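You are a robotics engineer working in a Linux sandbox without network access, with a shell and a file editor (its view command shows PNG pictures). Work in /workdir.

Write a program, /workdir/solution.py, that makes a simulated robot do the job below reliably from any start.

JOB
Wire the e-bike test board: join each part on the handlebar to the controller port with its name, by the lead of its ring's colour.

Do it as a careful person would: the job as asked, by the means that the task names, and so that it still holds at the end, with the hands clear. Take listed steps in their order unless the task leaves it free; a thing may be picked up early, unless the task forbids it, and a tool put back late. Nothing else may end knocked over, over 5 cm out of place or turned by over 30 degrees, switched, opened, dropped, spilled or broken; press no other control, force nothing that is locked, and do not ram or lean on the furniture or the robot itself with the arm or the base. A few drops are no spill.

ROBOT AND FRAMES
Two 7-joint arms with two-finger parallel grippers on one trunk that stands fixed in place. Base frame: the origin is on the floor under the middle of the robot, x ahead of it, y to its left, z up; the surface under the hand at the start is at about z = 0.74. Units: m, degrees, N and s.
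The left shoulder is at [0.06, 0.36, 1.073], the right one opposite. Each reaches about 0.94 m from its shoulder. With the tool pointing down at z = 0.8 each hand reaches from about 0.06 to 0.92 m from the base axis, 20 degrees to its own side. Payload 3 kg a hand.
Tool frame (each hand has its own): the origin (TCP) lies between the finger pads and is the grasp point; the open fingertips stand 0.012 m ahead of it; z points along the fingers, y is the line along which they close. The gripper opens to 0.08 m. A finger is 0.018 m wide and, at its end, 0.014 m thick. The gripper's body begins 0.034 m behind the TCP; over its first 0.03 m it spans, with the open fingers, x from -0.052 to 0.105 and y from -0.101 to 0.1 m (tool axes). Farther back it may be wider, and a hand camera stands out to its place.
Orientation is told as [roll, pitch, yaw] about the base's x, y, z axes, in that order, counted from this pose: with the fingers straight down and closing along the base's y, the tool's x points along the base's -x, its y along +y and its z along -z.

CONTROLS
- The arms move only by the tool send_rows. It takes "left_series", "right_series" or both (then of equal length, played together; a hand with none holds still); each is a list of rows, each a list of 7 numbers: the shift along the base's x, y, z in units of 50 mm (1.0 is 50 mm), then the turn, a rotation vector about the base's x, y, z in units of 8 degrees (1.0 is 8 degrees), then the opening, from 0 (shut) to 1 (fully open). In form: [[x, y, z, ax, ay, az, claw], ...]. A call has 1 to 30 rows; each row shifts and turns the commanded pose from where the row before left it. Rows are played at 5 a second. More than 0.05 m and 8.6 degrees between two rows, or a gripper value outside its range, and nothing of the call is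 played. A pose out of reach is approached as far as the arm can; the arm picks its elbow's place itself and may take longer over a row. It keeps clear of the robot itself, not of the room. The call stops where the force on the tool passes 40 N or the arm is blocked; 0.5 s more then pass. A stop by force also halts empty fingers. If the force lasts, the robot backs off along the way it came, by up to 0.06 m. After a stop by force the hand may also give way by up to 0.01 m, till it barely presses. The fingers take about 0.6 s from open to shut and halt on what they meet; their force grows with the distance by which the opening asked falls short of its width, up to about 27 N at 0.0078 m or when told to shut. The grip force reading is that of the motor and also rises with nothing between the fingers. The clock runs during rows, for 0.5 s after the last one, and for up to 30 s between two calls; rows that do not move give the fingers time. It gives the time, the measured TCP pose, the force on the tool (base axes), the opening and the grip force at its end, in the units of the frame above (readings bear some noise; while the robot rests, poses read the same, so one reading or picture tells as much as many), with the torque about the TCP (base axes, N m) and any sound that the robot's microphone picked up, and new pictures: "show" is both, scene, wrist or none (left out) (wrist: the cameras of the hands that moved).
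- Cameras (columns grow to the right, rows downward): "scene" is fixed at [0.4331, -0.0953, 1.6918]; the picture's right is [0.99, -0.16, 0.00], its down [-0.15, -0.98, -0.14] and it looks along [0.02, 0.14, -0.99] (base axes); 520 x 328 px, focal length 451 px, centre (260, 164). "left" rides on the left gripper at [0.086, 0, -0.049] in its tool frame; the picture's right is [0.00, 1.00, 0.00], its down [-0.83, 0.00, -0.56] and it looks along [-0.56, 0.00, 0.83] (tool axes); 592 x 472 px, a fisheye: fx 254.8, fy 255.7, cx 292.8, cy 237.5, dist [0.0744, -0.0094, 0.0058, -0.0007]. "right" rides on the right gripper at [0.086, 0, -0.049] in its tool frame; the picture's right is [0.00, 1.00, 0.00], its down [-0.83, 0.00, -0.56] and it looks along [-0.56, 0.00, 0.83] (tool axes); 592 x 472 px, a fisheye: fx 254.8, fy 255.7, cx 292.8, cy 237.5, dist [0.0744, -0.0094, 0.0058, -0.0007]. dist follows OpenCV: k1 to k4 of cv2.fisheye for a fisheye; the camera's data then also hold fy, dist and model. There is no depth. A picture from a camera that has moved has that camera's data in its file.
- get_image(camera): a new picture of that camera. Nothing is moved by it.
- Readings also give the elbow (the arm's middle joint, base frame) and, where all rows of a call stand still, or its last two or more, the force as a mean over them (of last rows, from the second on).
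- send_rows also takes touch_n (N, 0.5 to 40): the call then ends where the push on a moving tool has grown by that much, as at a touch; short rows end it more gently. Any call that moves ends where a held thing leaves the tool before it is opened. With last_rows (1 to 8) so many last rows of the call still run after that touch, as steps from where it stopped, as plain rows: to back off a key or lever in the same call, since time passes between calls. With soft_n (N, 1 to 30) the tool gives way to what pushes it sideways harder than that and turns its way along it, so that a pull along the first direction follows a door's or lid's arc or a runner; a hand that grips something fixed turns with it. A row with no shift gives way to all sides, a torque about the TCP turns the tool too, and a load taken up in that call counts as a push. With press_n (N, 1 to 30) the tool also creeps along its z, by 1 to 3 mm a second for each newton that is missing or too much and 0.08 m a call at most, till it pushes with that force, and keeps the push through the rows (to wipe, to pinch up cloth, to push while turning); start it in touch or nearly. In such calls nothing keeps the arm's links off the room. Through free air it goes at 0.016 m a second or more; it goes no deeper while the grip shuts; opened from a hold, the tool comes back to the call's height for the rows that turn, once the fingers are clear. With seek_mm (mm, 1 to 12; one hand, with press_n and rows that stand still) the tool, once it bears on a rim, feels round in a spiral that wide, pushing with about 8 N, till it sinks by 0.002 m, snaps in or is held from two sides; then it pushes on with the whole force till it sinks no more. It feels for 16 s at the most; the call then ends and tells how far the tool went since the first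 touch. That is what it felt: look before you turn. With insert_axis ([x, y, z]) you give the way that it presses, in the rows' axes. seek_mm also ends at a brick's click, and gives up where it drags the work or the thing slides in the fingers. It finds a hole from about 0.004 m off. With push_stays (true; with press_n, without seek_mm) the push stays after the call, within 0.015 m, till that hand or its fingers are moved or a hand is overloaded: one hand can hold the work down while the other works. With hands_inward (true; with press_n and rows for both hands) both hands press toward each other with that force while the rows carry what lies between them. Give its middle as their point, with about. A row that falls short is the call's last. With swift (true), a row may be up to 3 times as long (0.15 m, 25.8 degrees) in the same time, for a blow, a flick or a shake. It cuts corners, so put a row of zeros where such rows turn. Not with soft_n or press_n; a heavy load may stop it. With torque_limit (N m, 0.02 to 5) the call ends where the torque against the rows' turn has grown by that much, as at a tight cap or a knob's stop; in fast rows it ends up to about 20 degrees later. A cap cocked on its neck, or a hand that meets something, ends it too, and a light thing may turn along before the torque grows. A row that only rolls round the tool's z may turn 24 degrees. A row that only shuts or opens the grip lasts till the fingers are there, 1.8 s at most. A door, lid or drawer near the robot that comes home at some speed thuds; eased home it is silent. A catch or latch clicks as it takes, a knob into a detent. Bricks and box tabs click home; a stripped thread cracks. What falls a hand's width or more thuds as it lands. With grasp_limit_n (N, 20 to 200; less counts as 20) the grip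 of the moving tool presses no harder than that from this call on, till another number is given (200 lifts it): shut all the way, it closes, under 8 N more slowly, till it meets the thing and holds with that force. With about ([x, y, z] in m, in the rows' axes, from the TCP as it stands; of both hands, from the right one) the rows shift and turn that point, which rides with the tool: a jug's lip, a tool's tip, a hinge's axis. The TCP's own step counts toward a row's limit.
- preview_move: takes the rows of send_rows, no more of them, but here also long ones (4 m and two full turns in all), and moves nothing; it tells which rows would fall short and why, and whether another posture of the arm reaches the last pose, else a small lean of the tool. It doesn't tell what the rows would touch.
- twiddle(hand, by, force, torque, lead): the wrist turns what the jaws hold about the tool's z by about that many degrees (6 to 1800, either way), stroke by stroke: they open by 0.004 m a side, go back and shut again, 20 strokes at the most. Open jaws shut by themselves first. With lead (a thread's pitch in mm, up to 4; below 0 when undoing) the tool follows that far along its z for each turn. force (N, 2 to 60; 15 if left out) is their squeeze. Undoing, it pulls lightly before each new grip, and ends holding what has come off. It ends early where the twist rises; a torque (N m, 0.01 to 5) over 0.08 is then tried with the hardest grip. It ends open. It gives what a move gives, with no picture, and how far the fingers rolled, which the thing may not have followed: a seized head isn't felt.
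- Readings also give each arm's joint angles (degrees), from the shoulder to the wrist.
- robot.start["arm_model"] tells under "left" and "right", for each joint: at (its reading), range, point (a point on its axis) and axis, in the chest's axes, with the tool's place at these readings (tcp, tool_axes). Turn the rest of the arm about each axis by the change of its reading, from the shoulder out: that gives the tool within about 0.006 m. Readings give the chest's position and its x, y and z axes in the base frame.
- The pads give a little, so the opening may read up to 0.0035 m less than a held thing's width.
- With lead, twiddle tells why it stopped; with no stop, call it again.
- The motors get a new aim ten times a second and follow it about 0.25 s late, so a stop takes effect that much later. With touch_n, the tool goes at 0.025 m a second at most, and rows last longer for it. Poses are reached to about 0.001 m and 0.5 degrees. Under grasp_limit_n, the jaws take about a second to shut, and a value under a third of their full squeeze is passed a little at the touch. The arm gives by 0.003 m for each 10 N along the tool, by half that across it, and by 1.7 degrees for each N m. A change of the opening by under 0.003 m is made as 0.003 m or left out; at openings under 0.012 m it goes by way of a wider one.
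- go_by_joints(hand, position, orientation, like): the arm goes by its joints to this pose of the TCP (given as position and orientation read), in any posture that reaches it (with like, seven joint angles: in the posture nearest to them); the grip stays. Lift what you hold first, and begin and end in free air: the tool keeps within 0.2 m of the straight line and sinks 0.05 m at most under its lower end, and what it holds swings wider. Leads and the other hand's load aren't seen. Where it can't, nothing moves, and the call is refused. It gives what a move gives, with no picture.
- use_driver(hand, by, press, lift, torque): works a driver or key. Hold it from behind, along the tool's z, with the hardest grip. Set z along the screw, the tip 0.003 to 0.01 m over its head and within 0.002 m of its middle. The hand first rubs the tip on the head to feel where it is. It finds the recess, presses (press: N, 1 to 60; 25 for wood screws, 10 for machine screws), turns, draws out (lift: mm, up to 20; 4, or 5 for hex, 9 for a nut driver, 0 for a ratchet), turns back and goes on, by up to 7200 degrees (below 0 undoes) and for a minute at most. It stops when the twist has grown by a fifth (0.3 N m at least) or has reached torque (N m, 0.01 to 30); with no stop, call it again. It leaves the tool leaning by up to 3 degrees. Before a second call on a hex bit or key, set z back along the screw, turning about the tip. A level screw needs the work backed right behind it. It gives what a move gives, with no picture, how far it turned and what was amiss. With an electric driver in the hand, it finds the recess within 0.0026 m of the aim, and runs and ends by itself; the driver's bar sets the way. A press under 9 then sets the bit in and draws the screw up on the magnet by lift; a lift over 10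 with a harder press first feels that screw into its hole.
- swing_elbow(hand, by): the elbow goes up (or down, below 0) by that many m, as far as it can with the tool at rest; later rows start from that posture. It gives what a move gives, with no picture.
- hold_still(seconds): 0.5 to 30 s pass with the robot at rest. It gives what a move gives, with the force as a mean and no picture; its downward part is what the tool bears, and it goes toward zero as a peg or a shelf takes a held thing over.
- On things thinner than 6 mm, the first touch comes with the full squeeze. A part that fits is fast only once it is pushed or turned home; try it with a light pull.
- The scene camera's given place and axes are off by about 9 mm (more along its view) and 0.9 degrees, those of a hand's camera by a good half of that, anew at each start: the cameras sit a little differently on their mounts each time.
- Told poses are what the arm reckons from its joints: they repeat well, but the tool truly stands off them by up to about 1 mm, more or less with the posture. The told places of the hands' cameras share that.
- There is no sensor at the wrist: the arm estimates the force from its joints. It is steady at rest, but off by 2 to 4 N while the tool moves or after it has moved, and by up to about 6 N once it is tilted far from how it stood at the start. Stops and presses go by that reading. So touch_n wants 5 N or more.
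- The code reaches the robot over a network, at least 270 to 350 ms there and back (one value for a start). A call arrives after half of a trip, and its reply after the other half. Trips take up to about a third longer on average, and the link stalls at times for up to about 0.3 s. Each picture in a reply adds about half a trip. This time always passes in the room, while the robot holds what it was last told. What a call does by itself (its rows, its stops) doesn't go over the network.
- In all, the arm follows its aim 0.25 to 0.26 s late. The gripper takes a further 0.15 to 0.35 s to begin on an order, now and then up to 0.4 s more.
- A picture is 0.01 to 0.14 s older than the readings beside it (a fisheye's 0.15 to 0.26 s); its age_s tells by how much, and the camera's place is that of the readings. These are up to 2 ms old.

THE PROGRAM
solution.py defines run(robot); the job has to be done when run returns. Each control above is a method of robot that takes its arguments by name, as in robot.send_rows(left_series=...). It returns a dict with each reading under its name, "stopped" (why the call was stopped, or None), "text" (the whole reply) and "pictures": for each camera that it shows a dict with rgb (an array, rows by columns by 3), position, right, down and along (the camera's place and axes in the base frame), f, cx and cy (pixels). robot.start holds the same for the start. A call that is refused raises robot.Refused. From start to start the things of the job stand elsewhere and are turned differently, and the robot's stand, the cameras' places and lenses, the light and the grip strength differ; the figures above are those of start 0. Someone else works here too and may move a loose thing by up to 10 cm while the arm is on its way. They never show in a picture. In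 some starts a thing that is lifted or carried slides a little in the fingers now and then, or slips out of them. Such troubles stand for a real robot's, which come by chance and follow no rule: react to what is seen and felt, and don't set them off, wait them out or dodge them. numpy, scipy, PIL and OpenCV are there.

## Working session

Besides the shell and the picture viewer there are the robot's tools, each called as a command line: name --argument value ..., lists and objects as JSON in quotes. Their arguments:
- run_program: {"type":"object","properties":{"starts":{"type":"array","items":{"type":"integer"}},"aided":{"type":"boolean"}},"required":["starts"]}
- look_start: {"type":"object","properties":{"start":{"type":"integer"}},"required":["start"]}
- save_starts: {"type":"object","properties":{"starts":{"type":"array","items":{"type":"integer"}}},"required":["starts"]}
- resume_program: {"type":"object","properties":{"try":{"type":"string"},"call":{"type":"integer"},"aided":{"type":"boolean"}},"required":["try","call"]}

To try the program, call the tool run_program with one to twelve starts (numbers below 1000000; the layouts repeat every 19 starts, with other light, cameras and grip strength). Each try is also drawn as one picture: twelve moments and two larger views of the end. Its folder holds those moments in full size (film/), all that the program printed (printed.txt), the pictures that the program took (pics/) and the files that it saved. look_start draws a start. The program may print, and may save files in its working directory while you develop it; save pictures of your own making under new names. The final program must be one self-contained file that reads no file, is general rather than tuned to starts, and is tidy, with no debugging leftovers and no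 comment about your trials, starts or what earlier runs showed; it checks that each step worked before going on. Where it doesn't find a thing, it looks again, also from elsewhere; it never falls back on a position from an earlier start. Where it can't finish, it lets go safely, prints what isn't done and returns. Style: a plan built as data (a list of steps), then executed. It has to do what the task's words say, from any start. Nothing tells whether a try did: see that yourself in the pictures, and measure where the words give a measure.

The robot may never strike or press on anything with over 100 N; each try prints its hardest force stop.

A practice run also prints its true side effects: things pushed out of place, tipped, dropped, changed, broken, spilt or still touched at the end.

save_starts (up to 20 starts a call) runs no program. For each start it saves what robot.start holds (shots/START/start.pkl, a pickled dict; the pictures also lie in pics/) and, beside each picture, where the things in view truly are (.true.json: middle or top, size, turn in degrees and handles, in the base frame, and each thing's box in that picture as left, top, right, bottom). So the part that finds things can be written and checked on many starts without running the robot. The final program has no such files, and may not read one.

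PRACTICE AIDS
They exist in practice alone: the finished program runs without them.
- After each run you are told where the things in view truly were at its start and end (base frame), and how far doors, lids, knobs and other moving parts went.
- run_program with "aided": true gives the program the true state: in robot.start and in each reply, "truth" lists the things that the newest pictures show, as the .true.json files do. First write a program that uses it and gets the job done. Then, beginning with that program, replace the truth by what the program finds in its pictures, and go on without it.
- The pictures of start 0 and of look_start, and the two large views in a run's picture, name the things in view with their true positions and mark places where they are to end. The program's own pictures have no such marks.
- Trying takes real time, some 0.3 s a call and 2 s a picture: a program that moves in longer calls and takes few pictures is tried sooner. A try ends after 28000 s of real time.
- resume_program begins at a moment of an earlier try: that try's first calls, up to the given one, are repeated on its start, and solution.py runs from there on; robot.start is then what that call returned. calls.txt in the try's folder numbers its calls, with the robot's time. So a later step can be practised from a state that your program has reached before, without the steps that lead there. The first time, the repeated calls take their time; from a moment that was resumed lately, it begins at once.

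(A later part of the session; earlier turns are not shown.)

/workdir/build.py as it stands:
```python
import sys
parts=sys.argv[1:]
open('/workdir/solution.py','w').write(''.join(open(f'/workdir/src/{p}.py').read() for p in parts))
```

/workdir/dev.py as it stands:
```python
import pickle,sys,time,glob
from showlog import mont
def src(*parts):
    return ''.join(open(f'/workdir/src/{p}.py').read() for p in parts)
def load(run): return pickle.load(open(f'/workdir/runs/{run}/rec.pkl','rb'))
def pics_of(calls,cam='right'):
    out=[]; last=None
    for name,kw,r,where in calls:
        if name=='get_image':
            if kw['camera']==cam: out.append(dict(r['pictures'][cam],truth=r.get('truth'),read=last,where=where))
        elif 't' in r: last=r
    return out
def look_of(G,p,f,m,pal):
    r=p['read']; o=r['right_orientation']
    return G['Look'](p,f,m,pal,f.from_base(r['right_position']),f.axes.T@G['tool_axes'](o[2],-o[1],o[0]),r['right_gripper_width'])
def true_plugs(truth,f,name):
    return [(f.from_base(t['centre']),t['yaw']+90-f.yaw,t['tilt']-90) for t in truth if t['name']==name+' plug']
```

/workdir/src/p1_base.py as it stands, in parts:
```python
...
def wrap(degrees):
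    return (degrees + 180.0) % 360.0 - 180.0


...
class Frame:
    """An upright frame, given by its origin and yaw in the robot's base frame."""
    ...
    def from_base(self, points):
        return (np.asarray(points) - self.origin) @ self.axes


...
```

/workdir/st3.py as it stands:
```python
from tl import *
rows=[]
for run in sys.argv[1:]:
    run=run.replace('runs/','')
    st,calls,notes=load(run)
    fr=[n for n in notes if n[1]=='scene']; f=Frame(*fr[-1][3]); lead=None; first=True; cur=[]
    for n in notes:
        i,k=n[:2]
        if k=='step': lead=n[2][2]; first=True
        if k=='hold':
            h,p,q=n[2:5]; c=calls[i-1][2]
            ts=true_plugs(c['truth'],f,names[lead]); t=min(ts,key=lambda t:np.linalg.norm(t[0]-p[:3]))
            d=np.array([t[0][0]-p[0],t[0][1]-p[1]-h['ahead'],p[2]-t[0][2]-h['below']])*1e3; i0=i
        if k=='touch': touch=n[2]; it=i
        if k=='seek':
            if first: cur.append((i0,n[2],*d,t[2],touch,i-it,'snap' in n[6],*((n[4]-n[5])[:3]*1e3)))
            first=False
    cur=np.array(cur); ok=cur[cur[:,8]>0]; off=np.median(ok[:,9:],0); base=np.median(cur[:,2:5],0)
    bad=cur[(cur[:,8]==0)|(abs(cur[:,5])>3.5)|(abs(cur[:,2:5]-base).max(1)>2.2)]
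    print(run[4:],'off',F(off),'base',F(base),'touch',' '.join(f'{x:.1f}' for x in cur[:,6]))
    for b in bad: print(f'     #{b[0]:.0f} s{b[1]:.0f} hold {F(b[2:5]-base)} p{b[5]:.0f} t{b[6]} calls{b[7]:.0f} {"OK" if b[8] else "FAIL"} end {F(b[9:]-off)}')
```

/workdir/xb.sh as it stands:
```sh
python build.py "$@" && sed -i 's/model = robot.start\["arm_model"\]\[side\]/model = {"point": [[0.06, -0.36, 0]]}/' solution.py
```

```bash
cd /workdir; python st3.py runs/027_*; for s in 106 110; do echo == $s; cat runs/027_start$s/printed.txt; python tl.py 027_start$s | cut -c1-200; done
```

```text
start102 off (-0.1,0.3,-0.3) base (-0.1,0.2,-0.9) touch 5.0 5.4 8.6 4.9 4.2 4.6 8.2 3.9 4.2 4.6
     #78 s2 hold (0.5,0.3,3.9) p-3 t8.6 calls1 OK end (-0.2,1.0,3.3)
     #205 s0 hold (0.3,-0.4,-2.8) p5 t8.2 calls1 OK end (0.5,1.3,-4.0)
     #227 s6 hold (-0.2,-0.9,-2.7) p1 t3.9 calls1 OK end (0.1,1.0,-2.8)
start105 off (0.9,-1.1,1.3) base (0.3,0.7,-0.4) touch 6.5 6.0 5.8 6.1 6.1 7.5 6.8 6.6 6.2 6.1
     #165 s8 hold (0.1,-0.3,-0.1) p4 t6.1 calls2 OK end (-0.1,0.8,0.1)
     #265 s7 hold (-0.4,0.8,-0.0) p1 t7.5 calls1 FAIL end (-0.2,-5.1,0.3)
     #329 s1 hold (0.0,1.4,-0.1) p1 t6.8 calls1 FAIL end (-0.2,-5.3,0.4)
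     #420 s9 hold (-0.0,0.1,-0.6) p4 t6.1 calls2 OK end (-0.4,-0.1,0.6)
start106 off (-1.0,1.8,-0.3) base (-0.1,-0.8,-0.6) touch 3.0 5.2 5.0 4.1 3.1 4.0 4.2 4.1 5.6 5.0 6.5 4.6 4.0 3.0 9.0
     #379 s7 hold (-0.3,1.3,-1.0) p-2 t6.5 calls2 FAIL end (0.5,-5.1,3.0)
start107 off (-0.1,0.3,-0.0) base (-0.1,-0.1,0.6) touch 6.3 5.9 5.5 6.4 4.9 5.9 5.3 6.7 5.7 5.7
     #49 s0 hold (0.0,1.1,-1.1) p1 t6.3 calls2 FAIL end (0.6,-3.1,-2.4)
start108 off (-0.3,0.0,-0.1) base (0.1,-0.0,-0.0) touch 5.4 6.1 5.6 5.5 6.2 5.5 6.4 5.8 5.2 5.0
     #52 s5 hold (-0.6,0.3,0.0) p1 t6.1 calls2 FAIL end (-1.3,-2.3,-3.0)
     #134 s2 hold (0.0,0.4,-0.0) p4 t6.2 calls1 OK end (-1.2,-0.0,0.6)
start109 off (1.7,-0.8,0.2) base (0.2,0.9,-0.3) touch 7.0 7.9 6.8 7.9 7.9 6.9 7.6 6.3 6.7 7.3 6.4 7.3
     #104 s5 hold (0.0,0.5,0.2) p0 t7.9 calls1 FAIL end (1.1,-5.2,1.7)
     #202 s0 hold (0.1,-0.1,0.3) p0 t7.6 calls2 FAIL end (0.5,-3.5,3.3)
start110 off (-1.0,0.5,-0.6) base (-0.0,-0.8,0.5) touch 4.9 4.6 4.7 5.2 6.7 5.0 5.0 5.8 5.2 4.3 5.3
     #246 s0 hold (-0.3,-0.2,0.3) p8 t5.8 calls1 FAIL end (0.3,-5.2,-2.5)
     #322 s3 hold (0.4,-1.0,0.1) p4 t4.3 calls1 FAIL end (0.5,-3.0,-0.9)
     #350 s9 hold (-0.5,0.6,0.2) p4 t5.3 calls1 OK end (0.1,-0.5,-1.1)
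start111 off (1.6,-0.3,-1.0) base (0.4,1.1,0.8) touch 6.6 6.8 6.5 6.9 7.0 6.4 5.7 6.6 6.7 6.9 10.3 6.2 4.6
     #52 s7 hold (0.3,0.1,0.2) p-1 t6.8 calls2 FAIL end (0.3,-3.9,-1.6)
     #85 s1 hold (-0.4,0.1,0.4) p3 t6.5 calls2 FAIL end (-0.5,-3.2,-4.1)
     #134 s2 hold (-0.4,-0.1,0.7) p8 t6.9 calls1 FAIL end (0.0,-5.9,-1.1)
     #187 s1 hold (0.6,0.0,0.3) p2 t6.4 calls2 FAIL end (0.4,-4.0,-0.3)
     #281 s6 hold (0.4,-0.1,0.0) p4 t6.7 calls2 OK end (0.1,-0.7,-1.1)
     #323 s3 hold (-0.1,0.3,-0.4) p2 t6.9 calls1 FAIL end (0.6,-6.2,-0.2)
     #369 s3 hold (0.3,0.1,4.5) p1 t10.3 calls1 FAIL end (-2.3,-7.7,-1.6)
start112 off (-0.6,0.7,-0.7) base (0.1,0.2,-0.7) touch 5.3 6.1 5.3 4.6 5.4 5.6 5.4 5.4 4.9 3.6 5.8
     #53 s7 hold (-0.4,-0.5,-0.2) p-1 t6.1 calls2 FAIL end (0.7,2.0,4.8)
     #317 s6 hold (-0.0,0.5,0.8) p5 t5.8 calls1 OK end (0.1,-1.0,-0.3)
start113 off (0.1,-0.3,0.3) base (0.1,0.4,0.5) touch 6.2 6.0 6.0 6.8 5.7 6.5 5.9 6.6 5.9 5.8
     #52 s7 hold (0.2,-0.1,-0.2) p-1 t6.0 calls2 FAIL end (-0.1,-3.9,3.5)
     #134 s2 hold (-0.5,-0.5,-0.2) p7 t5.7 calls1 FAIL end (-0.4,-3.9,-1.9)
     #255 s3 hold (-0.2,-0.5,0.4) p5 t5.9 calls1 FAIL end (-0.2,-1.9,-1.7)
start98 off (-0.8,0.9,-0.1) base (-0.2,-0.7,0.0) touch 3.9 3.7 3.1 4.6 4.7 5.0 4.7 4.1 4.5 4.3 4.2 4.9
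     #267 s6 hold (-0.5,0.1,0.7) p0 t4.5 calls1 FAIL end (0.0,-0.8,-2.2)
start99 off (1.1,-0.1,0.3) base (-0.0,0.6,-0.3) touch 6.8 6.2 6.8 7.5 7.1 7.4 11.6 6.3 6.9 6.5 6.8 7.3 6.7 8.7
     #30 s4 hold (0.2,0.8,0.7) p1 t6.8 calls2 FAIL end (-0.4,-3.9,3.8)
     #231 s6 hold (0.8,2.0,-2.5) p12 t11.6 calls1 FAIL end (1.7,-6.8,0.4)
     #288 s6 hold (-0.0,-0.5,-0.6) p-2 t6.3 calls2 FAIL end (0.4,-3.6,2.4)
== 106
Setback with the orange lead (take): the fingers did not close on the plug alone.
Setback with the red lead (take): no plug of it lies where the hand can take it.
Setback with the red lead (unplug): the fingers did not close on the plug alone.
Setback with the yellow lead (take): a finger came down on something.
All five leads are wired.
real s 2254 cpu 97 sim 1198.6
   names [1 0 4 2 3] 0.54
  #19 sv 22222  
#19 t30 take (2, 20.0) green
  #21 hover sq (175,-189,15,-4,20) o22 c0.0 fit (180,-191,6,-3,-1)0.72 true (180,-189,6,-3,0)
  #30 hold (6.3,8.5,p0)  true (-0.3,5.7,7.4) p0
  t3.0  #33 seek 4 end-want (-1.3,1.7,-0.2) SNAP 2s
#36 t84 take (2, 28.0) green
  #45 sv 22122  found (328,-125,6,18,0)0.91 true (326,-125,7,18,0)
  #47 hover sq (322,-127,16,18,28) o22 c0.0 fit (327,-126,6,18,-1)0.86 true (326,-125,7,18,0)
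  #53 hold (5.4,9.1,p-0)  true (0.2,5.2,8.5) p2
  t5.2  #56 seek 7 end-want (-1.0,1.6,-1.0) SNAP 2s
#59 t132 take (0, 20.0) orange
  #68 sv 22022  found (-80,-145,6,-174,0)0.90 (273,-106,6,6,0)0.87 true (-82,-145,6,-174,0) (271,-106,6,6,0)
  #70 hover sq (267,-107,15,6,20) o22 c0.0 fit (271,-107,6,6,-1)0.92 true (271,-106,6,6,0)
  #79 hold (5.4,8.8,p0)  true (-0.6,4.0,8.4) p1
  t5.0  #82 seek 1 end-want (-1.0,2.7,-0.4) SNAP 2s
#85 t193 take (0, 28.0) orange
  #93 sv 12022  found (207,-137,6,8,0)0.91 true (206,-136,7,8,0)
  #95 hover sq (201,-137,16,8,28) o22 c3.0 fit (207,-137,6,8,-0)0.91 true (206,-136,7,8,0)
  #107 sv 12022  found (208,-134,6,10,0)0.89 true (208,-133,7,10,0)
#107 t242 take (0, 28.0) orange
  #109 hover pinch (203,-134,18,10,0) o18 c3.1 fit (208,-134,6,10,-0)0.94 true (208,-133,7,10,0)
  #123 sv 12022  found (217,-97,6,17,0)0.86 true (216,-96,7,18,0)
  #125 hover sq (212,-99,16,17,28) o22 c0.1 fit (217,-97,6,17,-0)0.92 true (216,-96,7,18,0)
  #131 hold (6.9,9.7,p0)  true (-0.6,6.1,8.7) p0
  t4.1  #134 seek 5 end-want (-0.9,2.1,-0.3) SNAP 2s
#137 t314 take (3, 20.0) blue
  #146 sv 02022  found (245,-146,6,-2,0)0.92 (-109,-142,6,-177,0)0.90 true (-111,-142,7,3,0) (244,-145,7,178,0)
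  #148 hover sq (239,-145,15,-2,20) o22 c0.0 fit (244,-147,6,-2,-1)0.88 true (244,-145,7,178,0)
  column -20
  #157 hold (6.5,8.8,p-0)  true (0.4,5.3,8.5) p0
  t3.1  #160 seek 2 end-want (-1.1,2.2,0.2) SNAP 2s
#163 t376 take (3, 28.0) blue
  #172 sv 02012  found (238,-133,6,28,0)0.92 true (237,-132,7,-151,0)
  #174 hover sq (232,-136,16,28,28) o22 c0.0 fit (237,-134,6,29,-1)0.85 true (237,-132,7,-151,0)
  #180 hold (5.7,8.5,p0)  true (-0.1,5.0,7.9) p0
  t4.0  #183 seek 8 end-want (-0.8,1.2,-0.7) SNAP 2s
#186 t423 take (4, 20.0) red
  #195 sv 02002  found (283,-50,6,9,0)0.83 (-68,-99,6,-173,0)0.90 true (-70,-98,6,-172,0) (283,-50,6,8,0)
  #197 hover sq (277,-51,15,9,20) o22 c0.0 fit (282,-51,6,8,-1)0.89 true (283,-50,6,8,0)
  column -55
  #206 hold (6.2,8.2,p0)  true (-0.1,5.8,8.7) p0
  t4.2  #209 seek 3 end-want (-1.1,1.6,0.4) SNAP 2s
#212 t485 take (4, 28.0) red
  #221 sv 02000  found true (-0,-256,-131,-134,-85)
  #229 sv 02000  found true (-0,-256,-131,-134,-85)
  #237 sv 02000  found true (-0,-256,-131,-134,-85)
  #246 sv 02000  found true (-0,-256,-131,-134,-85)
    #247 t555 send/unplug (41,-23,57,90,20,-0) F(1,-1,4) w19.8  the force on the tool changed by as much as  
  #259 sv 02000  found true (1,-254,-132,-127,-86)
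    #262 t597 send/withdraw (37,-51,45,91,19,0) F(-1,0,-1) w12.0  ['heard: pop']
    #264 t606 send/carry (393,-110,409,20,50,-0) F(-1,-1,-0) w12.0  ['heard: pop, pop, thud']
  column -50
  #272 hold (6.4,7.4,p0)  true (0.4,6.4,8.3) p3
  t4.1  #275 seek 3 end-want (-1.0,0.8,0.1) SNAP 2s
#278 t638 take (4, 28.0) red
  #287 sv 02201 4*-0.2/-0.42 7*16.8/-0.05 found (257,-132,6,33,0)0.92 true (256,-131,7,34,0)
  #289 hover sq (252,-135,16,33,28) o22 c0.0 fit (257,-132,6,34,-1)0.90 true (256,-131,7,34,0)
  #295 hold (5.5,8.5,p0)  true (0.1,4.3,7.1) p2
  t5.6  #298 seek 9 end-want (-1.2,1.5,-0.8) SNAP 2s
#301 t687 take (1, 20.0) yellow
  #310 sv 02200 4*-0.2/-0.43 7*17.1/-0.04 found (165,-37,6,-1,0)0.79 (-188,-31,6,179,0)0.85 true (-190,-30,6,179,0) (165,-36,6,-1,0)
  #312 hover pinch (168,-42,16,144,28) o37 c3.3 fit (165,-36,6,-2,0)0.89 true (165,-36,6,-1,0)
    #312 t713 send/pick (170,-41,26,145,28,-0) F(-1,-0,3) w36.1  the force on the tool changed by as much as  
  #322 sv 02200 4*-0.6/-0.42 7*16.3/-0.03 found (166,-35,6,1,0)0.79 (-189,-29,6,179,0)0.90 true (-191,-28,7,179,0) (165,-34,7,-1,0)
  #330 sv 02200 4*-0.5/-0.41 7*17.8/-0.04 found (-189,-29,6,178,0)0.82 (166,-34,6,-5,14)0.88 true (-191,-28,7,179,0) (165,-34,7,-1,0)
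#330 t744 take (2, 20.0) green
  #332 hover pinch (108,-200,15,123,15) o18 c1.5 fit (106,-196,6,-58,1)0.79 true (106,-198,7,123,0)
  #346 sv 02100  found (284,-155,6,55,0)0.90 true (282,-155,7,57,0) (244,-244,-259,92,-72)
  #348 hover sq (281,-160,15,55,20) o22 c0.0 fit (283,-156,6,57,-1)0.85 true (282,-155,7,57,0)
  column -10
  #357 hold (8.9,8.2,p0)  true (-0.3,7.9,7.5) p1
  t5.0  #360 seek 4 end-want (-1.2,1.9,-0.7) SNAP 2s
#363 t831 take (2, 28.0) green
  #371 sv 02100  found (247,-19,6,72,0)0.90 true (246,-19,7,-115,-3)
  #373 hover sq (244,-28,16,72,28) o22 c0.3 fit (247,-18,6,72,-1)0.81 true (246,-19,7,-115,-3)
  #379 hold (9.2,9.3,p0)  true (-0.4,9.8,7.7) p-2
  t6.5  #383 seek 7 end-want (-0.6,-3.3,2.7) NO 2s
  #386 hold (9.2,9.3,p0)  true (-0.1,8.7,8.8) p-6
  t5.3  #389 seek 7 end-want (-0.9,1.5,0.2) SNAP 2s
#392 t902 take (1, 20.0) yellow
  #400 sv 02000  found (166,-35,6,0,0)0.84 (-189,-28,6,180,0)0.86 true (-191,-28,7,179,0) (165,-34,7,-1,0)
  #402 hover pinch (167,-39,15,120,15) o52 c7.3 fit (166,-34,6,0,0)0.88 true (165,-34,7,-1,0)
    #405 t934 send/carry (305,-110,41,180,15,0) F(-0,-2,1) w12.0  ['heard: pop']
    #409 t945 send/unwind (207,-83,300,90,-0,0) F(-0,-2,0) w80.1  ['heard: thud']
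  #416 sv 02000 3*0.8/-0.39 found (308,-111,6,-4,0)0.89 (-38,-50,6,162,0)0.78 true (-40,-49,7,162,0) (307,-111,7,-5,0)
  #418 hover sq (302,-110,15,-4,20) o22 c0.3 fit (307,-112,6,-4,-0)0.92 true (307,-111,7,-5,0)
  #427 hold (5.6,8.4,p0)  true (0.1,4.0,8.3) p0
  t4.6  #430 seek 0 end-want (-0.9,2.3,0.5) SNAP 2s
#433 t1000 take (1, 28.0) yellow
  #441 sv 01001 3*0.8/-0.37 found (218,-130,11,-2,-22)0.89 true (216,-129,11,-4,-25)
  #443 hover sq (212,-129,20,-2,6) o22 c0.2 fit (218,-130,10,-2,-23)0.90 true (216,-129,11,-4,-25)
  #449 hold (9.0,7.4,p0)  true (-0.3,7.8,7.0) p0
  t4.0  #452 seek 6 end-want (-0.9,1.9,0.1) SNAP 2s
  #464 sv 00000 3*0.9/-0.42 found true
  #472 sv 00000 3*0.3/-0.39 found true
    #475 t1090 send/withdraw (189,3,103,90,29,0) F(-1,-0,0) w11.7  ['heard: pop']
  column 35
  #484 hold (5.4,8.1,p-0)  true (0.1,3.6,8.6) p1
  t3.0  #487 seek 3 end-want (-1.4,2.9,0.5) SNAP 2s
#490 t1129 take (4, 28.0) red
  #499 sv 00001  found (308,-205,6,-33,0)0.91 true (307,-205,7,-34,0)
  #501 hover sq (303,-202,16,-33,28) o22 c0.0 fit (307,-206,6,-33,-1)0.89 true (307,-205,7,-34,0)
  #507 hold (5.4,9.7,p0)  true (0.4,4.9,9.0) p0
  t9.0  #510 seek 9 end-want (-1.2,0.6,-0.3) SNAP 5s
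  #521 sv 00000  found true
== 110
Setback with the green lead (take): no plug of it lies where the hand can take it.
All five leads are wired.
real s 1623 cpu 56 sim 818.6
   names [1 0 4 2 3] 1.14
  #19 sv 22222  
#19 t30 take (3, 20.0) blue
  #21 hover sq (231,-142,15,-3,20) o22 c0.0 fit (237,-143,6,-3,-1)0.85 true (237,-143,5,-4,0)
  #30 hold (5.2,8.0,p0)  true (-0.8,4.5,8.5) p1
  t4.9  #33 seek 2 end-want (-0.7,0.4,-0.7) SNAP 2s
#36 t84 take (3, 28.0) blue
  #45 sv 22212  found (247,-132,6,17,0)0.87 true (246,-132,6,18,0)
  #47 hover sq (241,-134,16,17,28) o22 c0.0 fit (246,-133,6,18,-1)0.84 true (246,-132,6,18,0)
  #53 hold (6.5,9.2,p0)  true (-0.0,4.7,9.9) p2
  t4.6  #56 seek 8 end-want (-1.1,0.9,-1.0) SNAP 2s
#59 t133 take (0, 20.0) orange
  #68 sv 22202  found (-112,-156,6,173,0)0.73 (241,-183,6,-2,0)0.83 true (-113,-157,6,173,0) (240,-184,6,-2,0)
  #70 hover sq (235,-183,15,-2,20) o22 c0.0 fit (240,-184,6,-2,-1)0.92 true (240,-184,6,-2,0)
  #79 hold (6.1,8.9,p0)  true (0.3,4.9,9.4) p1
  t4.7  #82 seek 1 end-want (-0.8,0.9,-0.6) SNAP 2s
#85 t193 take (0, 28.0) orange
  #94 sv 12202  found (216,-140,6,13,0)0.86 true (216,-141,6,14,0)
  #96 hover sq (210,-141,16,13,28) o22 c0.0 fit (217,-140,6,14,-1)0.91 true (216,-141,6,14,0)
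  #102 hold (5.0,9.6,p0)  true (0.7,4.4,10.4) p0
  t5.2  #105 seek 5 end-want (-1.3,0.3,-0.3) SNAP 2s
#108 t242 take (2, 20.0) green
  #116 sv 02202  found (-210,-184,6,-180,0)0.86 (140,-143,6,7,0)0.82 true (-212,-184,6,-180,0) (140,-144,6,6,0)
  #118 hover sq (134,-143,15,7,20) o22 c0.1 fit (140,-143,6,6,-1)0.75 true (140,-144,6,6,0)
  column -15
  #127 hold (5.8,8.3,p0)  true (-0.2,5.6,8.7) p0
  t6.7  #131 seek 4 end-want (-1.0,1.3,1.4) SNAP 2s
#134 t319 take (2, 28.0) green
  #143 sv 02002  found true (68,-260,-133,-120,-86)
  #151 sv 02002  found true (68,-260,-133,-120,-86)
  #159 sv 02002  found true (68,-260,-133,-120,-86)
  #168 sv 02002  found true (68,-260,-133,-120,-86)
    #171 t397 send/withdraw (80,-50,47,90,20,0) F(0,1,2) w12.1  ['heard: pop']
  column -10
  #181 hold (6.1,7.8,p0)  true (-0.3,5.1,8.2) p1
  t5.0  #184 seek 4 end-want (-0.8,0.5,-0.8) SNAP 2s
#187 t438 take (2, 28.0) green
  #196 sv 02102  found (324,-144,6,15,0)0.88 true (323,-146,6,16,0)
  #198 hover sq (318,-146,16,15,28) o22 c0.0 fit (323,-145,6,16,-1)0.85 true (323,-146,6,16,0)
  #204 hold (5.8,10.0,p-0)  true (0.1,5.2,10.1) p-1
  t5.0  #207 seek 7 end-want (-1.1,0.8,-0.3) SNAP 2s
#210 t486 take (1, 20.0) yellow
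  #219 sv 02002  found (-197,-49,6,-178,0)0.63 (152,-48,7,-15,11)0.84 true (-200,-51,5,-180,0) (152,-50,6,-10,-2)
  #221 hover pinch (157,-49,19,130,0) o35 c3.5 fit (151,-48,7,-14,10)0.94 true (152,-50,6,-10,-2)
  #235 sv 02002  found (300,-109,6,-4,0)0.78 (-51,-54,6,-179,0)0.85 true (-52,-56,5,178,0) (299,-110,5,-4,0)
  #237 hover sq (294,-109,15,-4,20) o22 c0.0 fit (300,-110,6,-4,-0)0.93 true (299,-110,5,-4,0)
  #246 hold (5.3,8.7,p0)  true (-0.3,4.4,9.5) p8
  t5.8  #249 seek 0 end-want (-0.7,-4.7,-3.1) NO 2s
  #252 hold (5.3,8.7,p0)  true (-0.4,4.8,9.2) p7
  t5.3  #255 seek 0 end-want (-1.0,-2.9,-2.3) NO 2s
  #258 hold (5.3,8.7,p-0)  true (-0.1,3.6,9.7) p5
  t4.7  #261 seek 0 end-want (-1.0,2.0,-0.2) SNAP 2s
#264 t602 take (1, 28.0) yellow
  #272 sv 01002  found (172,-154,6,14,0)0.83 true (172,-154,6,16,0)
  #274 hover pinch (167,-155,18,14,0) o18 c2.6 fit (172,-154,6,16,-0)0.93 true (172,-154,6,16,0)
  #288 sv 01002  found (178,-98,6,24,0)0.83 true (178,-99,6,25,0)
  #290 hover sq (173,-101,16,24,28) o22 c0.2 fit (179,-99,6,25,-1)0.91 true (178,-99,6,25,0)
  #296 hold (6.0,10.0,p0)  true (-0.0,5.5,10.4) p0
  t5.2  #299 seek 6 end-want (-1.0,0.2,-0.2) SNAP 2s
#302 t683 take (4, 20.0) red
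  #311 sv 00001  found (371,-14,6,51,0)0.82 true (64,-108,6,160,0) (371,-14,6,53,0)
  #313 hover sq (369,-17,15,51,20) o22 c0.1 fit (371,-14,6,53,-1)0.91 true (371,-14,6,53,0)
  column -60
  #322 hold (4.4,8.8,p0)  true (0.4,2.6,9.4) p4
  t4.3  #325 seek 3 end-want (-0.6,-2.5,-1.5) NO 2s
  #328 hold (4.4,8.8,p0)  true (-0.4,2.9,9.9) p5
  t4.1  #331 seek 3 end-want (-0.7,1.5,-1.0) SNAP 2s
#334 t756 take (4, 28.0) red
  #342 sv 00001  found (244,-135,6,39,0)0.87 true (243,-135,6,40,0)
  #344 hover sq (239,-138,16,39,28) o22 c0.0 fit (244,-135,6,40,-1)0.88 true (243,-135,6,40,0)
  #350 hold (5.9,8.4,p0)  true (-0.5,5.7,9.1) p4
  t5.3  #353 seek 9 end-want (-0.9,-0.0,-1.7) SNAP 2s
  #365 sv 00000  found true
```

```bash
cd /workdir; python tl.py 027_start106 1 195 222 | cut -c1-200; python tl.py 027_start110 1 116 144 | cut -c1-200; cat src/x_lay2.py src/x_see.py; cat vw.py
```

```text
  #195 sv 02002  found (283,-50,6,9,0)0.83 (-68,-99,6,-173,0)0.90 true (-70,-98,6,-172,0) (283,-50,6,8,0)
    #195 t445 send/travel (277,-52,70,8,20,0) F(-0,1,-1) w21.8  
    #196 right (-70,-98,6,-172,0) (283,-50,6,8,0)
  #197 hover sq (277,-51,15,9,20) o22 c0.0 fit (282,-51,6,8,-1)0.89 true (283,-50,6,8,0)
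    #197 t449 send/pick (277,-52,15,8,20,0) F(-0,-0,1) w21.8  
    #198 t451 send/grip/close_on (277,-52,15,8,20,0) F(-0,-0,1) w12.0  
#199 t451 draw_out (3,) red
    #199 t455 send/carry (420,-116,341,15,50,0) F(0,-1,-1) w12.0  
#200 t455 lay_tail (3,) red
    #200 t457 send/carry (420,-116,372,15,50,0) F(1,-2,-2) w12.0  
    #201 t461 send/carry (371,-71,358,90,50,0) F(-1,-1,1) w12.0  
    #202 t466 send/carry (-8,-66,149,140,20,0) F(-2,-1,1) w12.0  
#203 t466 bring (3,) red
  column -55
    #203 t469 send/carry (-15,-45,88,90,20,0) F(-2,-1,1) w12.0  
    #204 t472 send/carry (40,-45,48,90,20,0) F(-2,0,1) w12.0  
#205 t472 plug_in (3,) red
    #205 right (-29,-251,-151,-107,-82) (40,-39,39,90,0)
  #206 hold (6.2,8.2,p0)  true (-0.1,5.8,8.7) p0
    #206 t474 send/carry (40,-36,48,90,20,0) F(-1,-1,0) w12.0  
    #207 t477 push/push_home/plug_in (39,-24,48,90,20,0) F(-4,-7,3) w12.0  
  t4.2    #208 t479 push/push_home/plug_in (39,-19,49,90,19,0) F(-5,-23,8) w12.0  ['heard: snap']
  #209 seek 3 end-want (-1.1,1.6,0.4) SNAP 2s
    #209 t481 send/grip/release (39,-19,49,90,19,0) F(-2,-1,2) w20.0  
    #210 t484 send/withdraw (40,-57,148,90,20,-0) F(-1,-0,-1) w20.0  
    #211 t485 send/withdraw (40,-57,148,90,20,-0) F(-1,-0,-2) w20.0  
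#212 t485 take (4, 28.0) red
    #212 t487 send/survey (40,-56,200,90,19,0) F(-1,-0,0) w20.0  
    #213 t489 send/unwind (207,-84,301,90,0,0) F(-2,-0,0) w80.1  
    #215 t493 send/travel (270,-50,209,90,-18,-0) F(-1,-3,-0) w80.1  
    #216 right (-0,-256,-131,-134,-85) (39,-13,40,90,0)
    #217 t496 send/travel (100,-150,190,90,-0,-0) F(-2,-2,1) w80.1  
    #218 right (-0,-256,-131,-134,-85) (39,-13,40,90,0)
    #219 t498 send/travel (-81,-30,220,90,-18,-0) F(1,1,-1) w80.1  
    #220 right (-0,-256,-131,-134,-85) (39,-13,40,90,0)
  #221 sv 02000  found true (-0,-256,-131,-134,-85)
    #221 t502 send/survey (-80,-30,220,90,-18,-0) F(1,1,-1) w80.1  
    #222 t504 send/unwind (206,-84,301,90,-0,-0) F(-2,-0,-1) w80.1  
  #116 sv 02202  found (-210,-184,6,-180,0)0.86 (140,-143,6,7,0)0.82 true (-212,-184,6,-180,0) (140,-144,6,6,0)
    #116 t262 send/travel (134,-143,70,7,20,-0) F(1,1,2) w22.0  
    #117 right (-212,-184,6,-180,0) (140,-144,6,6,0)
  #118 hover sq (134,-143,15,7,20) o22 c0.1 fit (140,-143,6,6,-1)0.75 true (140,-144,6,6,0)
    #118 t266 send/pick (134,-145,15,7,20,-0) F(2,2,1) w22.0  
    #119 t268 send/grip/close_on (134,-145,15,7,20,-0) F(2,2,1) w12.1  
#120 t268 draw_out (4,) green
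    #120 t272 send/carry (461,-116,340,15,50,0) F(-0,1,-1) w12.1  
#121 t272 lay_tail (4,) green
    #121 t275 send/carry (460,-116,372,15,50,0) F(0,2,-0) w12.1  
    #122 t278 send/carry (411,-70,358,90,50,0) F(-0,2,3) w12.1  
    #123 t283 send/carry (33,-66,150,140,20,0) F(1,0,1) w12.1  
#124 t283 bring (4,) green
  column -15
    #124 t286 send/carry (65,-45,88,90,20,-0) F(0,1,2) w12.1  
    #125 t289 send/carry (81,-45,48,90,20,0) F(-1,0,2) w12.1  
#126 t289 plug_in (4,) green
    #126 right (60,-256,-157,-114,-88) (80,-39,39,90,0)
  #127 hold (5.8,8.3,p0)  true (-0.2,5.6,8.7) p0
    #127 t291 send/carry (80,-35,48,90,20,0) F(1,-1,2) w12.1  
    #128 t294 push/push_home/plug_in (79,-27,48,90,20,0) F(-2,-10,3) w11.9  
  t6.7    #129 t311 push/push_home/plug_in (78,-23,51,91,18,-3) F(-2,-6,2) w12.1  
    #130 t313 push/push_home/plug_in (79,-19,50,91,17,-3) F(-5,-23,4) w12.1  ['heard: snap']
  #131 seek 4 end-want (-1.0,1.3,1.4) SNAP 2s
    #131 t315 send/grip/release (79,-19,50,91,17,-3) F(0,0,1) w20.0  
    #132 t318 send/withdraw (80,-56,151,91,18,-0) F(1,1,-1) w20.0  
    #133 t319 send/withdraw (80,-56,151,91,18,-0) F(1,1,-1) w20.0  
#134 t319 take (2, 28.0) green
    #134 t320 send/survey (80,-56,200,91,18,-0) F(-0,1,1) w20.0  
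    #135 t322 send/unwind (157,-85,299,90,0,-0) F(-0,-0,-1) w79.9  
    #137 t327 send/travel (270,-50,210,90,-18,-0) F(2,-0,-0) w79.9  
    #138 right (68,-260,-133,-120,-86) (80,-14,40,91,-3)
    #139 t330 send/travel (100,-150,190,90,-0,-0) F(1,0,0) w79.9  
    #140 right (68,-260,-133,-120,-86) (80,-14,40,91,-3)
    #141 t333 send/travel (-80,-30,220,90,-18,-0) F(3,-1,-1) w79.9  
    #142 right (68,-260,-133,-120,-86) (80,-14,40,91,-3)
  #143 sv 02002  found true (68,-260,-133,-120,-86)
    #143 t336 send/survey (-80,-30,220,90,-18,-0) F(3,-1,-1) w79.9  
    #144 t339 send/unwind (157,-84,300,90,0,0) F(-0,-0,1) w79.9  

def note(*a): pass
def run(robot):
    b = Bench(robot); arm = b.arm; f = arm.frame = Frame((0.5734, 0.0549, 0.74), -45.07); arm.opening = 0.0
    def show():
        truth = robot.get_image(camera='scene')['truth']
        ps = [(f.from_base(t['centre']), wrap(t['yaw'] + 135), t['tilt'] - 90) for t in truth if t['name'] == 'green plug']
        ps = [p for p in ps if np.linalg.norm(p[0] - arm.pose[:3]) > 0.03]
        return ' '.join('%d,%d,%d h%d p%d' % (*(p[0] * 1e3), p[1], p[2]) for p in ps)
    u, end = b.landing(4); up = 0.08
    for heading, n in ((140, -0.065), (160, -0.085), (115, -0.05)):
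        for over in (0.02, 0.04, 0.06):
            b.carry(raised(end, 0.372), speed=0.03)
            b.carry((u + 0.035, -0.085, 0.366, 50, 50), (u, -0.07, 0.358, 90, 50), speed=0.04)
            b.carry((u - 0.11, -0.06, 0.34, min(heading, 120), 45), (u - 0.22, -0.065, 0.27, min(heading, 140), 30), (u - 0.31, n, 0.18, heading, 20),
                    (up - over, n, 0.15, heading, 20), speed=0.11); a = show()
            front = np.array([0.081, -0.044, 0.05, 90, 20])
            b.carry(shifted(raised(front, 0.15), -0.01 * N)); c = show()
            b.carry(front, speed=0.1); print(heading, over, a, '|', c, '|', show())
            b.carry((up, -0.05, 0.2, 90, 20), (up + 0.06, -0.05, 0.40, 70, 50), (up + 0.1, -0.1, 0.345, 15, 50), end)

def run(robot):
    f = Frame((0.5734, 0.0549, 0.74), -45.07)
    for i in range(5):
        truth = robot.get_image(camera='scene')['truth']
        ps = [(f.from_base(t['centre']), wrap(t['yaw'] + 135), t['tilt'] - 90) for t in truth if t['name'] == 'green plug']
        print(' '.join('%d,%d,%d h%d p%d' % (*(p[0] * 1e3), p[1], p[2]) for p in ps))
from dev import *
import cv2,numpy as np
# vw.py run idx,idx,... cols scale
st,calls,notes=load(sys.argv[1]); ims=[]
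for i in map(int,sys.argv[2].split(',')):
    while calls[i][0]!='get_image': i+=1
    cam=calls[i][1]['camera']; im=calls[i][2]['pictures'][cam]['rgb']
    im=(im[::-1,::-1][:, 50:-50] if cam!='scene' else im).copy()
    im=np.clip(im*min(2.0,150/np.percentile(im.max(2),80)),0,255).astype(np.uint8)
    cv2.putText(im,str(i),(5,20),0,0.6,(255,255,0),2); ims.append(im)
cv2.imwrite('v/m.png',mont(ims,int(sys.argv[3]),float(sys.argv[4]))[:,:,::-1])
```

```bash
cd /workdir; for s in 98 99; do echo == $s; cat runs/027_start$s/printed.txt; python tl.py 027_start$s | grep -v " hold \| seek .*SNAP" | cut -c1-200; done
```

```text
== 98
Setback with the blue lead (take): no plug of it lies where the hand can take it.
Setback with the yellow lead (plug_in): the plug did not snap in.
All five leads are wired.
real s 1640 cpu 62 sim 881.9
   names [1 0 4 2 3] 1.08
  #19 sv 22222  
#19 t29 take (2, 20.0) green
  #21 hover sq (150,-165,15,1,20) o22 c0.1 fit (156,-166,6,1,-1)0.68 true (156,-166,6,1,0)
#36 t84 take (2, 28.0) green
  #45 sv 12122  found (331,-123,5,9,-6)0.79 true (331,-124,7,7,-3)
  #47 hover sq (327,-124,15,9,22) o22 c0.1 fit (333,-124,5,9,-6)0.87 true (331,-124,7,7,-3)
#59 t132 take (0, 20.0) orange
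  #68 sv 22022  found (-127,-148,6,-179,0)0.73 (228,-139,6,2,0)0.72 true (-129,-148,6,-179,0) (227,-139,7,2,0)
  #70 hover sq (222,-139,15,2,20) o22 c0.1 fit (227,-140,6,2,-1)0.72 true (227,-139,7,2,0)
#85 t191 take (0, 28.0) orange
  #94 sv 12022  found (210,-128,6,19,0)0.78 true (210,-129,7,19,0)
  #96 hover sq (205,-130,16,19,28) o22 c0.0 fit (210,-129,6,19,-1)0.90 true (210,-129,7,19,0)
#108 t239 take (3, 20.0) blue
  #116 sv 02022  found (-211,-123,6,178,0)0.78 (143,-129,6,-1,0)0.78 true (-213,-123,7,179,0) (143,-129,7,-1,0)
  #118 hover sq (137,-129,15,-1,20) o22 c0.1 fit (143,-129,6,-2,-1)0.70 true (143,-129,7,-1,0)
  column -20
#133 t297 take (3, 28.0) blue
  #142 sv 02002  found true (-15,-257,-133,-131,-85)
  #150 sv 02002  found true (-15,-257,-133,-131,-85)
  #158 sv 02002  found true (-15,-257,-133,-131,-85)
  #167 sv 02002  found true (-15,-257,-133,-131,-85)
    #170 t375 send/withdraw (-2,-51,48,90,20,-0) F(-1,2,-1) w11.8  ['heard: pop']
  column -15
#186 t415 take (3, 28.0) blue
  #195 sv 02012  found (238,-130,6,24,0)0.85 true (237,-130,7,25,0)
  #197 hover sq (233,-132,16,24,28) o22 c0.0 fit (238,-130,6,25,-1)0.83 true (237,-130,7,25,0)
#209 t463 take (1, 20.0) yellow
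  #218 sv 02002  found (-158,-28,6,179,0)0.79 (196,-38,6,-1,0)0.77 true (-160,-28,6,178,0) (196,-38,6,-2,0)
  #220 hover pinch (199,-39,15,-21,-20) o27 c1.9 fit (196,-39,6,-2,0)0.93 true (196,-38,6,-2,0)
  #234 sv 02002  found (341,-143,6,-2,0)0.75 (-3,-56,6,167,0)0.69 true (-5,-56,7,168,0) (340,-142,7,-2,0)
  #236 hover sq (335,-142,15,-2,20) o22 c0.0 fit (340,-143,6,-2,-1)0.92 true (340,-142,7,-2,0)
#251 t558 take (1, 28.0) yellow
  #259 sv 01001  found (178,-118,6,20,0)0.80 true (177,-117,7,19,-2)
  #261 hover sq (173,-118,16,20,28) o20 c1.3 fit (178,-118,6,20,-1)0.91 true (177,-117,7,19,-2)
    #261 t584 send/pick (173,-118,19,20,28,-0) F(-0,-2,-2) w19.8  the force on the tool changed by as much as  
  t4.5  #270 seek 6 end-want (-0.7,0.1,-2.3) NO 2s
  t0.0  #276 seek 6 end-want (-1.0,4.7,-1.4) NO 2s
  t-2.1  #281 seek 6 end-want (-0.9,4.8,-1.6) NO 2s
  #296 sv 01002  found (132,-175,6,3,0)0.83 true (131,-175,7,4,0)
#296 t648 take (1, 28.0) yellow
  #298 hover sq (126,-175,16,3,28) o22 c0.2 fit (132,-175,6,3,-1)0.88 true (131,-175,7,4,0)
#310 t683 take (4, 20.0) red
  #319 sv 00002  found (424,-114,6,-168,23)0.83 (74,-87,6,155,0)0.56 true (73,-88,7,156,0) (421,-115,7,10,0)
  #321 hover pinch (422,-115,15,12,15) o18 c1.5 fit (426,-115,5,-170,23)0.84 true (421,-115,7,10,0)
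  #335 sv 00002  found (388,-98,6,130,14)0.73 (173,-157,7,144,11)0.74 true (171,-157,7,142,0) (386,-98,6,119,0)
  #337 hover pinch (389,-100,15,110,15) o27 c1.5 fit (386,-95,7,120,12)0.77 true (386,-98,6,119,0)
  #351 sv 00002  found (364,-107,6,13,0)0.70 (35,-196,6,-149,0)0.78 true (34,-197,7,-149,0) (364,-108,6,13,0)
  #353 hover sq (358,-109,15,13,20) o22 c0.0 fit (364,-108,6,13,-1)0.83 true (364,-108,6,13,0)
  column -55
#368 t819 take (4, 28.0) red
  #377 sv 00001  found (218,-140,6,33,0)0.78 true (217,-139,7,34,0)
  #379 hover sq (213,-143,16,33,28) o22 c0.0 fit (218,-140,6,34,-1)0.88 true (217,-139,7,34,0)
  #400 sv 00000  found true
== 99
Setback with the green lead (plug_in): the plug did not snap in.
Setback with the yellow lead (plug_in): the plug did not snap in.
Setback with the green lead (take): no plug of it lies where the hand can take it.
Setback with the green lead (take): no plug of it lies where the hand can take it.
All five leads are wired.
real s 2375 cpu 75 sim 1294.5
   names [1 0 4 2 3] 1.4
  #19 sv 22222  
#19 t30 take (2, 20.0) green
  #21 hover sq (160,-199,15,-0,20) o22 c0.0 fit (167,-197,6,-0,-1)0.67 true (168,-199,6,0,0)
  t6.8  #34 seek 4 end-want (0.7,-4.0,4.1) NO 2s
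  t9.5  #40 seek 4 end-want (-5.9,-6.7,-1.6) NO 17s
  t6.6  #46 seek 4 end-want (-3.7,8.4,3.9) NO 2s
    #55 t166 send/set_down (-104,-112,39,170,20,0) F(1,-0,2) w11.9  the force on the tool changed by as much as  
  #67 sv 22222  found (-106,-114,7,141,-9)0.92 (234,-95,6,-0,0)0.87 true (235,-96,7,-1,0) (-106,-113,8,148,-8)
#67 t187 take (0, 20.0) orange
  #69 hover sq (192,-147,15,-0,20) o22 c0.0 fit (199,-146,6,0,-1)0.82 true (199,-148,7,0,0)
#83 t249 take (0, 28.0) orange
  #92 sv 12222  found (211,-125,6,12,0)0.80 true (211,-126,7,11,-3)
  #94 hover pinch (214,-127,16,60,28) o42 c3.0 fit (211,-123,6,10,-0)0.93 true (211,-126,7,11,-3)
  #109 sv 12222  found (182,-174,6,13,0)0.89 true (182,-174,6,13,0)
  #111 hover sq (176,-175,16,13,28) o22 c0.0 fit (182,-173,6,14,-0)0.82 true (182,-174,6,13,0)
#124 t354 take (3, 20.0) blue
  #132 sv 02222  found (160,-114,6,-0,0)0.86 (-193,-118,6,180,0)0.70 true (-193,-118,7,-180,0) (161,-114,6,-2,0)
  #134 hover sq (154,-113,15,-0,20) o20 c2.3 fit (161,-113,6,-2,-1)0.83 true (161,-114,6,-2,0)
    #134 t380 send/pick (155,-112,18,-1,20,0) F(1,-3,3) w20.5  the force on the tool changed by as much as  
#150 t426 take (3, 28.0) blue
  #159 sv 02212  found (274,-147,6,2,-7)0.88 true (275,-148,8,0,-4)
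  #161 hover pinch (277,-148,15,37,15) o35 c2.2 fit (275,-145,5,5,-7)0.82 true (275,-148,8,0,-4)
  #175 sv 02212  found (243,-124,6,13,0)0.90 true (244,-125,6,14,0)
  #177 hover sq (237,-126,16,13,28) o22 c0.0 fit (244,-124,6,14,-1)0.83 true (244,-125,6,14,0)
#190 t526 take (1, 20.0) yellow
  #198 sv 02202  found (251,-199,6,-30,0)0.81 (-75,-67,6,173,0)0.86 true (-74,-69,6,172,0) (252,-200,7,-31,0)
  #200 hover sq (246,-196,15,-30,20) o22 c0.0 fit (253,-198,6,-30,-1)0.90 true (252,-200,7,-31,0)
#214 t593 take (1, 28.0) yellow
  #223 sv 01202  found (176,-133,8,-2,-13)0.82 true (177,-133,10,-7,-16)
  #225 hover sq (165,-132,19,-2,15) o22 c0.5 fit (181,-132,7,-2,-14)0.89 true (177,-133,10,-7,-16)
  t11.6  #234 seek 6 end-want (2.8,-6.9,0.7) NO 17s
  t6.6  #240 seek 6 end-want (1.2,13.3,-3.8) NO 2s
  t-0.0  #246 seek 6 end-want (0.2,13.3,-0.7) NO 2s
    #250 t692 send/set_down (126,-174,29,10,28,-0) F(-1,-4,7) w11.9  the force on the tool changed by as much as  
  #262 sv 01202  found (123,-207,6,-95,0)0.87 true (124,-208,7,-98,0)
#262 t712 take (1, 28.0) yellow
  #264 hover pinch (124,-205,15,245,15) o27 c6.5 fit (126,-208,6,-95,-1)0.88 true (124,-208,7,-98,0)
  #280 sv 01202  found (89,-160,10,91,2)0.66 true (89,-160,10,84,-1)
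  #282 hover sq (89,-172,18,91,30) o22 c6.6 fit (88,-159,9,90,0)0.74 true (89,-160,10,84,-1)
  t6.3  #292 seek 6 end-want (1.5,-3.7,2.7) NO 2s
#300 t820 take (2, 20.0) green
  #309 sv 00202  found (-72,-100,6,128,0)0.89 (265,-90,6,4,0)0.83 true (266,-91,7,2,0) (-72,-100,7,128,0)
  #311 hover sq (259,-91,15,4,20) o22 c0.1 fit (265,-90,6,3,-1)0.76 true (266,-91,7,2,0)
    #311 t846 send/pick (259,-89,18,4,20,0) F(1,-2,3) w21.5  the force on the tool changed by as much as  
  column -15
#325 t888 take (2, 28.0) green
  #334 sv 00002  found true (115,-260,-121,-69,-68)
  #342 sv 00002  found true (115,-260,-121,-69,-68)
  #350 sv 00002  found true (115,-260,-121,-69,-68)
  #359 sv 00002  found true (115,-260,-121,-69,-68)
    #362 t960 send/withdraw (82,-52,50,90,20,-0) F(1,-0,2) w11.6  ['heard: pop']
  column -5
#379 t1017 take (2, 28.0) green
  #388 sv 00002  found true (110,-260,-122,-71,-68)
  #396 sv 00002 6*3.6/0.24 found true (110,-260,-122,-71,-68)
  #404 sv 00002  found true (110,-260,-122,-71,-68)
  #413 sv 00002  found true (110,-260,-122,-71,-68)
#413 t1077 take (4, 20.0) red
  #415 hover sq (291,-33,15,49,20) o22 c0.0 fit (295,-28,6,50,-1)0.90 true (296,-29,7,50,0)
#429 t1128 take (4, 28.0) red
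  #437 sv 00001  found (287,-125,6,23,0)0.83 true (288,-125,7,23,0)
  #439 hover sq (282,-127,16,23,28) o22 c0.0 fit (287,-124,6,23,-1)0.87 true (288,-125,7,23,0)
    #453 t1185 send/withdraw (80,-51,47,90,20,-0) F(-0,-1,5) w11.9  ['heard: pop']
  column -10
#468 t1225 take (2, 28.0) green
  #477 sv 00100  found (313,-102,6,-29,0)0.89 true (313,-104,7,-32,0)
  #479 hover sq (307,-100,16,-29,28) o22 c0.0 fit (314,-102,6,-31,-1)0.78 true (313,-104,7,-32,0)
  #499 sv 00000  found true
```

```bash
cd /workdir; sed -n 118,127p runs/027_start110/calls.txt | cut -c1-150; python - <<'E'
from tl import *
for r in ('027_start110','027_start106','027_start98','027_start99'):
    st,calls,notes=load(r); print(r,[n for n in notes if n[1]=='scene'][-1][3])
E
cat > src/x_see.py <<'E'

def note(*a): pass
def run(robot):
    f = None
    for i in range(6):
        truth = robot.get_image(camera='scene')['truth']
        if f is None:
            print([ (t['name'], t['centre']) for t in truth if 'plug' not in t['name'] and 'controller' in t['name']])
            f = FRAME
        ps = [(f.from_base(t['centre']), wrap(t['yaw'] + 135), t['tilt'] - 90) for t in truth if t['name'] == COLOUR + ' plug']
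        print(' '.join('%d,%d,%d h%d p%d' % (*(p[0] * 1e3), p[1], p[2]) for p in ps))
E
```

```text
118 261.9 s get_image
119 265.9 s send_rows
120 267.7 s send_rows
121 272.2 s send_rows
122 274.6 s send_rows
123 277.9 s send_rows
124 283.3 s send_rows
125 286.4 s send_rows
126 288.7 s send_rows
127 289.0 s get_image
027_start110 (array([0.6, 0. , 0.7]), -45.04943944024162)
027_start106 (array([0.6, 0.1, 0.7]), -44.8835093791861)
027_start98 (array([0.6, 0.1, 0.7]), -44.97198310756841)
027_start99 (array([0.6, 0.1, 0.7]), -45.03797297894422)
```

```bash
cd /workdir; python - <<'E'
from tl import *
for r in ('027_start110','027_start106','027_start98','027_start99'):
    st,calls,notes=load(r); o=[n for n in notes if n[1]=='scene'][-1][3]; print(r,list(o[0].round(5)))
E
cat > src/x_see.py <<'E'

def note(*a): pass
def run(robot):
    f = None
    for i in range(6):
        truth = robot.get_image(camera='scene')['truth']
        if f is None:
            ring = [t for t in truth if 'plug' not in t['name']]
            print([(t['name'], np.round(t['centre'],3).tolist()) for t in ring][:2])
            f = Frame(ORIGIN, -45.0)
        ps = [(f.from_base(t['centre']), wrap(t['yaw'] + 135), t['tilt'] - 90) for t in truth if t['name'] == COLOUR + ' plug']
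        print(' '.join('%d,%d,%d h%d p%d' % (*(p[0] * 1e3), p[1], p[2]) for p in ps))
E
```

```text
027_start110 [np.float64(0.60902), np.float64(0.02057), np.float64(0.74087)]
027_start106 [np.float64(0.57276), np.float64(0.05486), np.float64(0.73973)]
027_start98 [np.float64(0.64373), np.float64(0.05532), np.float64(0.73976)]
027_start99 [np.float64(0.64309), np.float64(0.05681), np.float64(0.74024)]
```

```bash
cd /workdir; sed -i 's/ORIGIN/(0.609, 0.0206, 0.7409)/; s/COLOUR/"green"/' src/x_see.py; sh xb.sh p1_base x_see; tail -12 solution.py
```

```text
def note(*a): pass
def run(robot):
    f = None
    for i in range(6):
        truth = robot.get_image(camera='scene')['truth']
        if f is None:
            ring = [t for t in truth if 'plug' not in t['name']]
            print([(t['name'], np.round(t['centre'],3).tolist()) for t in ring][:2])
            f = Frame((0.609, 0.0206, 0.7409), -45.0)
        ps = [(f.from_base(t['centre']), wrap(t['yaw'] + 135), t['tilt'] - 90) for t in truth if t['name'] == "green" + ' plug']
        print(' '.join('%d,%d,%d h%d p%d' % (*(p[0] * 1e3), p[1], p[2]) for p in ps))
```

resume_program --try "027_start110" --call 121 --aided true

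```text
start 110: the program ran to its end; ended at 275 s after 6 calls; force stops 0; side effects: eb green lead b is still touched; picture: runs/028_start110/film.png
truly, at the start (base frame, m): orange lead middle [0.529, -0.148, 0.744]; orange plug middle [0.418, -0.01, 0.746], turned 38.0 degrees; orange plug middle [0.648, -0.28, 0.746], turned -138.0 degrees; yellow lead middle [0.563, 0.007, 0.743]; yellow plug middle [0.432, 0.126, 0.746], turned 45.0 degrees; yellow plug middle [0.681, -0.122, 0.747], turned -145.0 degrees; green lead middle [0.464, -0.073, 0.743]; green plug middle [0.328, 0.039, 0.746], turned 45.0 degrees; green plug middle [0.606, -0.178, 0.746], turned -130.0 degrees; blue lead middle [0.556, -0.116, 0.743]; blue plug middle [0.438, 0.017, 0.746], turned 42.0 degrees; blue plug middle [0.675, -0.248, 0.746], turned -139.0 degrees; red lead middle [0.656, -0.083, 0.743]; red plug middle [0.538, 0.048, 0.747], turned 36.0 degrees; red plug middle [0.782, -0.208, 0.746], turned -135.0 degrees
truly, at the end (base frame, m): orange lead middle [0.482, 0.046, 0.81]; orange plug middle [0.5, 0.182, 0.835], turned -45.0 degrees; orange plug middle [0.57, 0.039, 0.78], turned -45.0 degrees; yellow lead middle [0.563, 0.007, 0.743]; yellow plug middle [0.432, 0.126, 0.746], turned 45.0 degrees; yellow plug middle [0.681, -0.122, 0.747], turned -145.0 degrees; green lead middle [0.788, -0.351, 0.93]; green plug middle [0.794, -0.351, 0.762], turned 58.0 degrees; green plug middle [0.861, -0.392, 1.076], turned -120.0 degrees; blue lead middle [0.594, -0.075, 0.787]; blue plug middle [0.702, -0.019, 0.834], turned -44.0 degrees; blue plug middle [0.598, 0.011, 0.78], turned -45.0 degrees; red lead middle [0.656, -0.083, 0.743]; red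 plug middle [0.538, 0.048, 0.747], turned 36.0 degrees; red plug middle [0.782, -0.208, 0.746], turned -135.0 degrees; thirteen-tooth cog middle [1.082, -0.311, 0.761], turned -45.0 degrees
[('orange lead', [0.482, 0.046, 0.81]), ('yellow lead', [0.563, 0.007, 0.743])]
392,-131,20 h-167 p-63 469,-113,335 h15 p30
393,-131,21 h-167 p-64 469,-113,335 h15 p30
393,-131,21 h-167 p-64 469,-113,335 h15 p30
393,-131,21 h-167 p-64 469,-113,335 h15 p30
393,-131,21 h-167 p-64 469,-113,335 h15 p30
393,-131,21 h-167 p-64 469,-113,335 h15 p30
```

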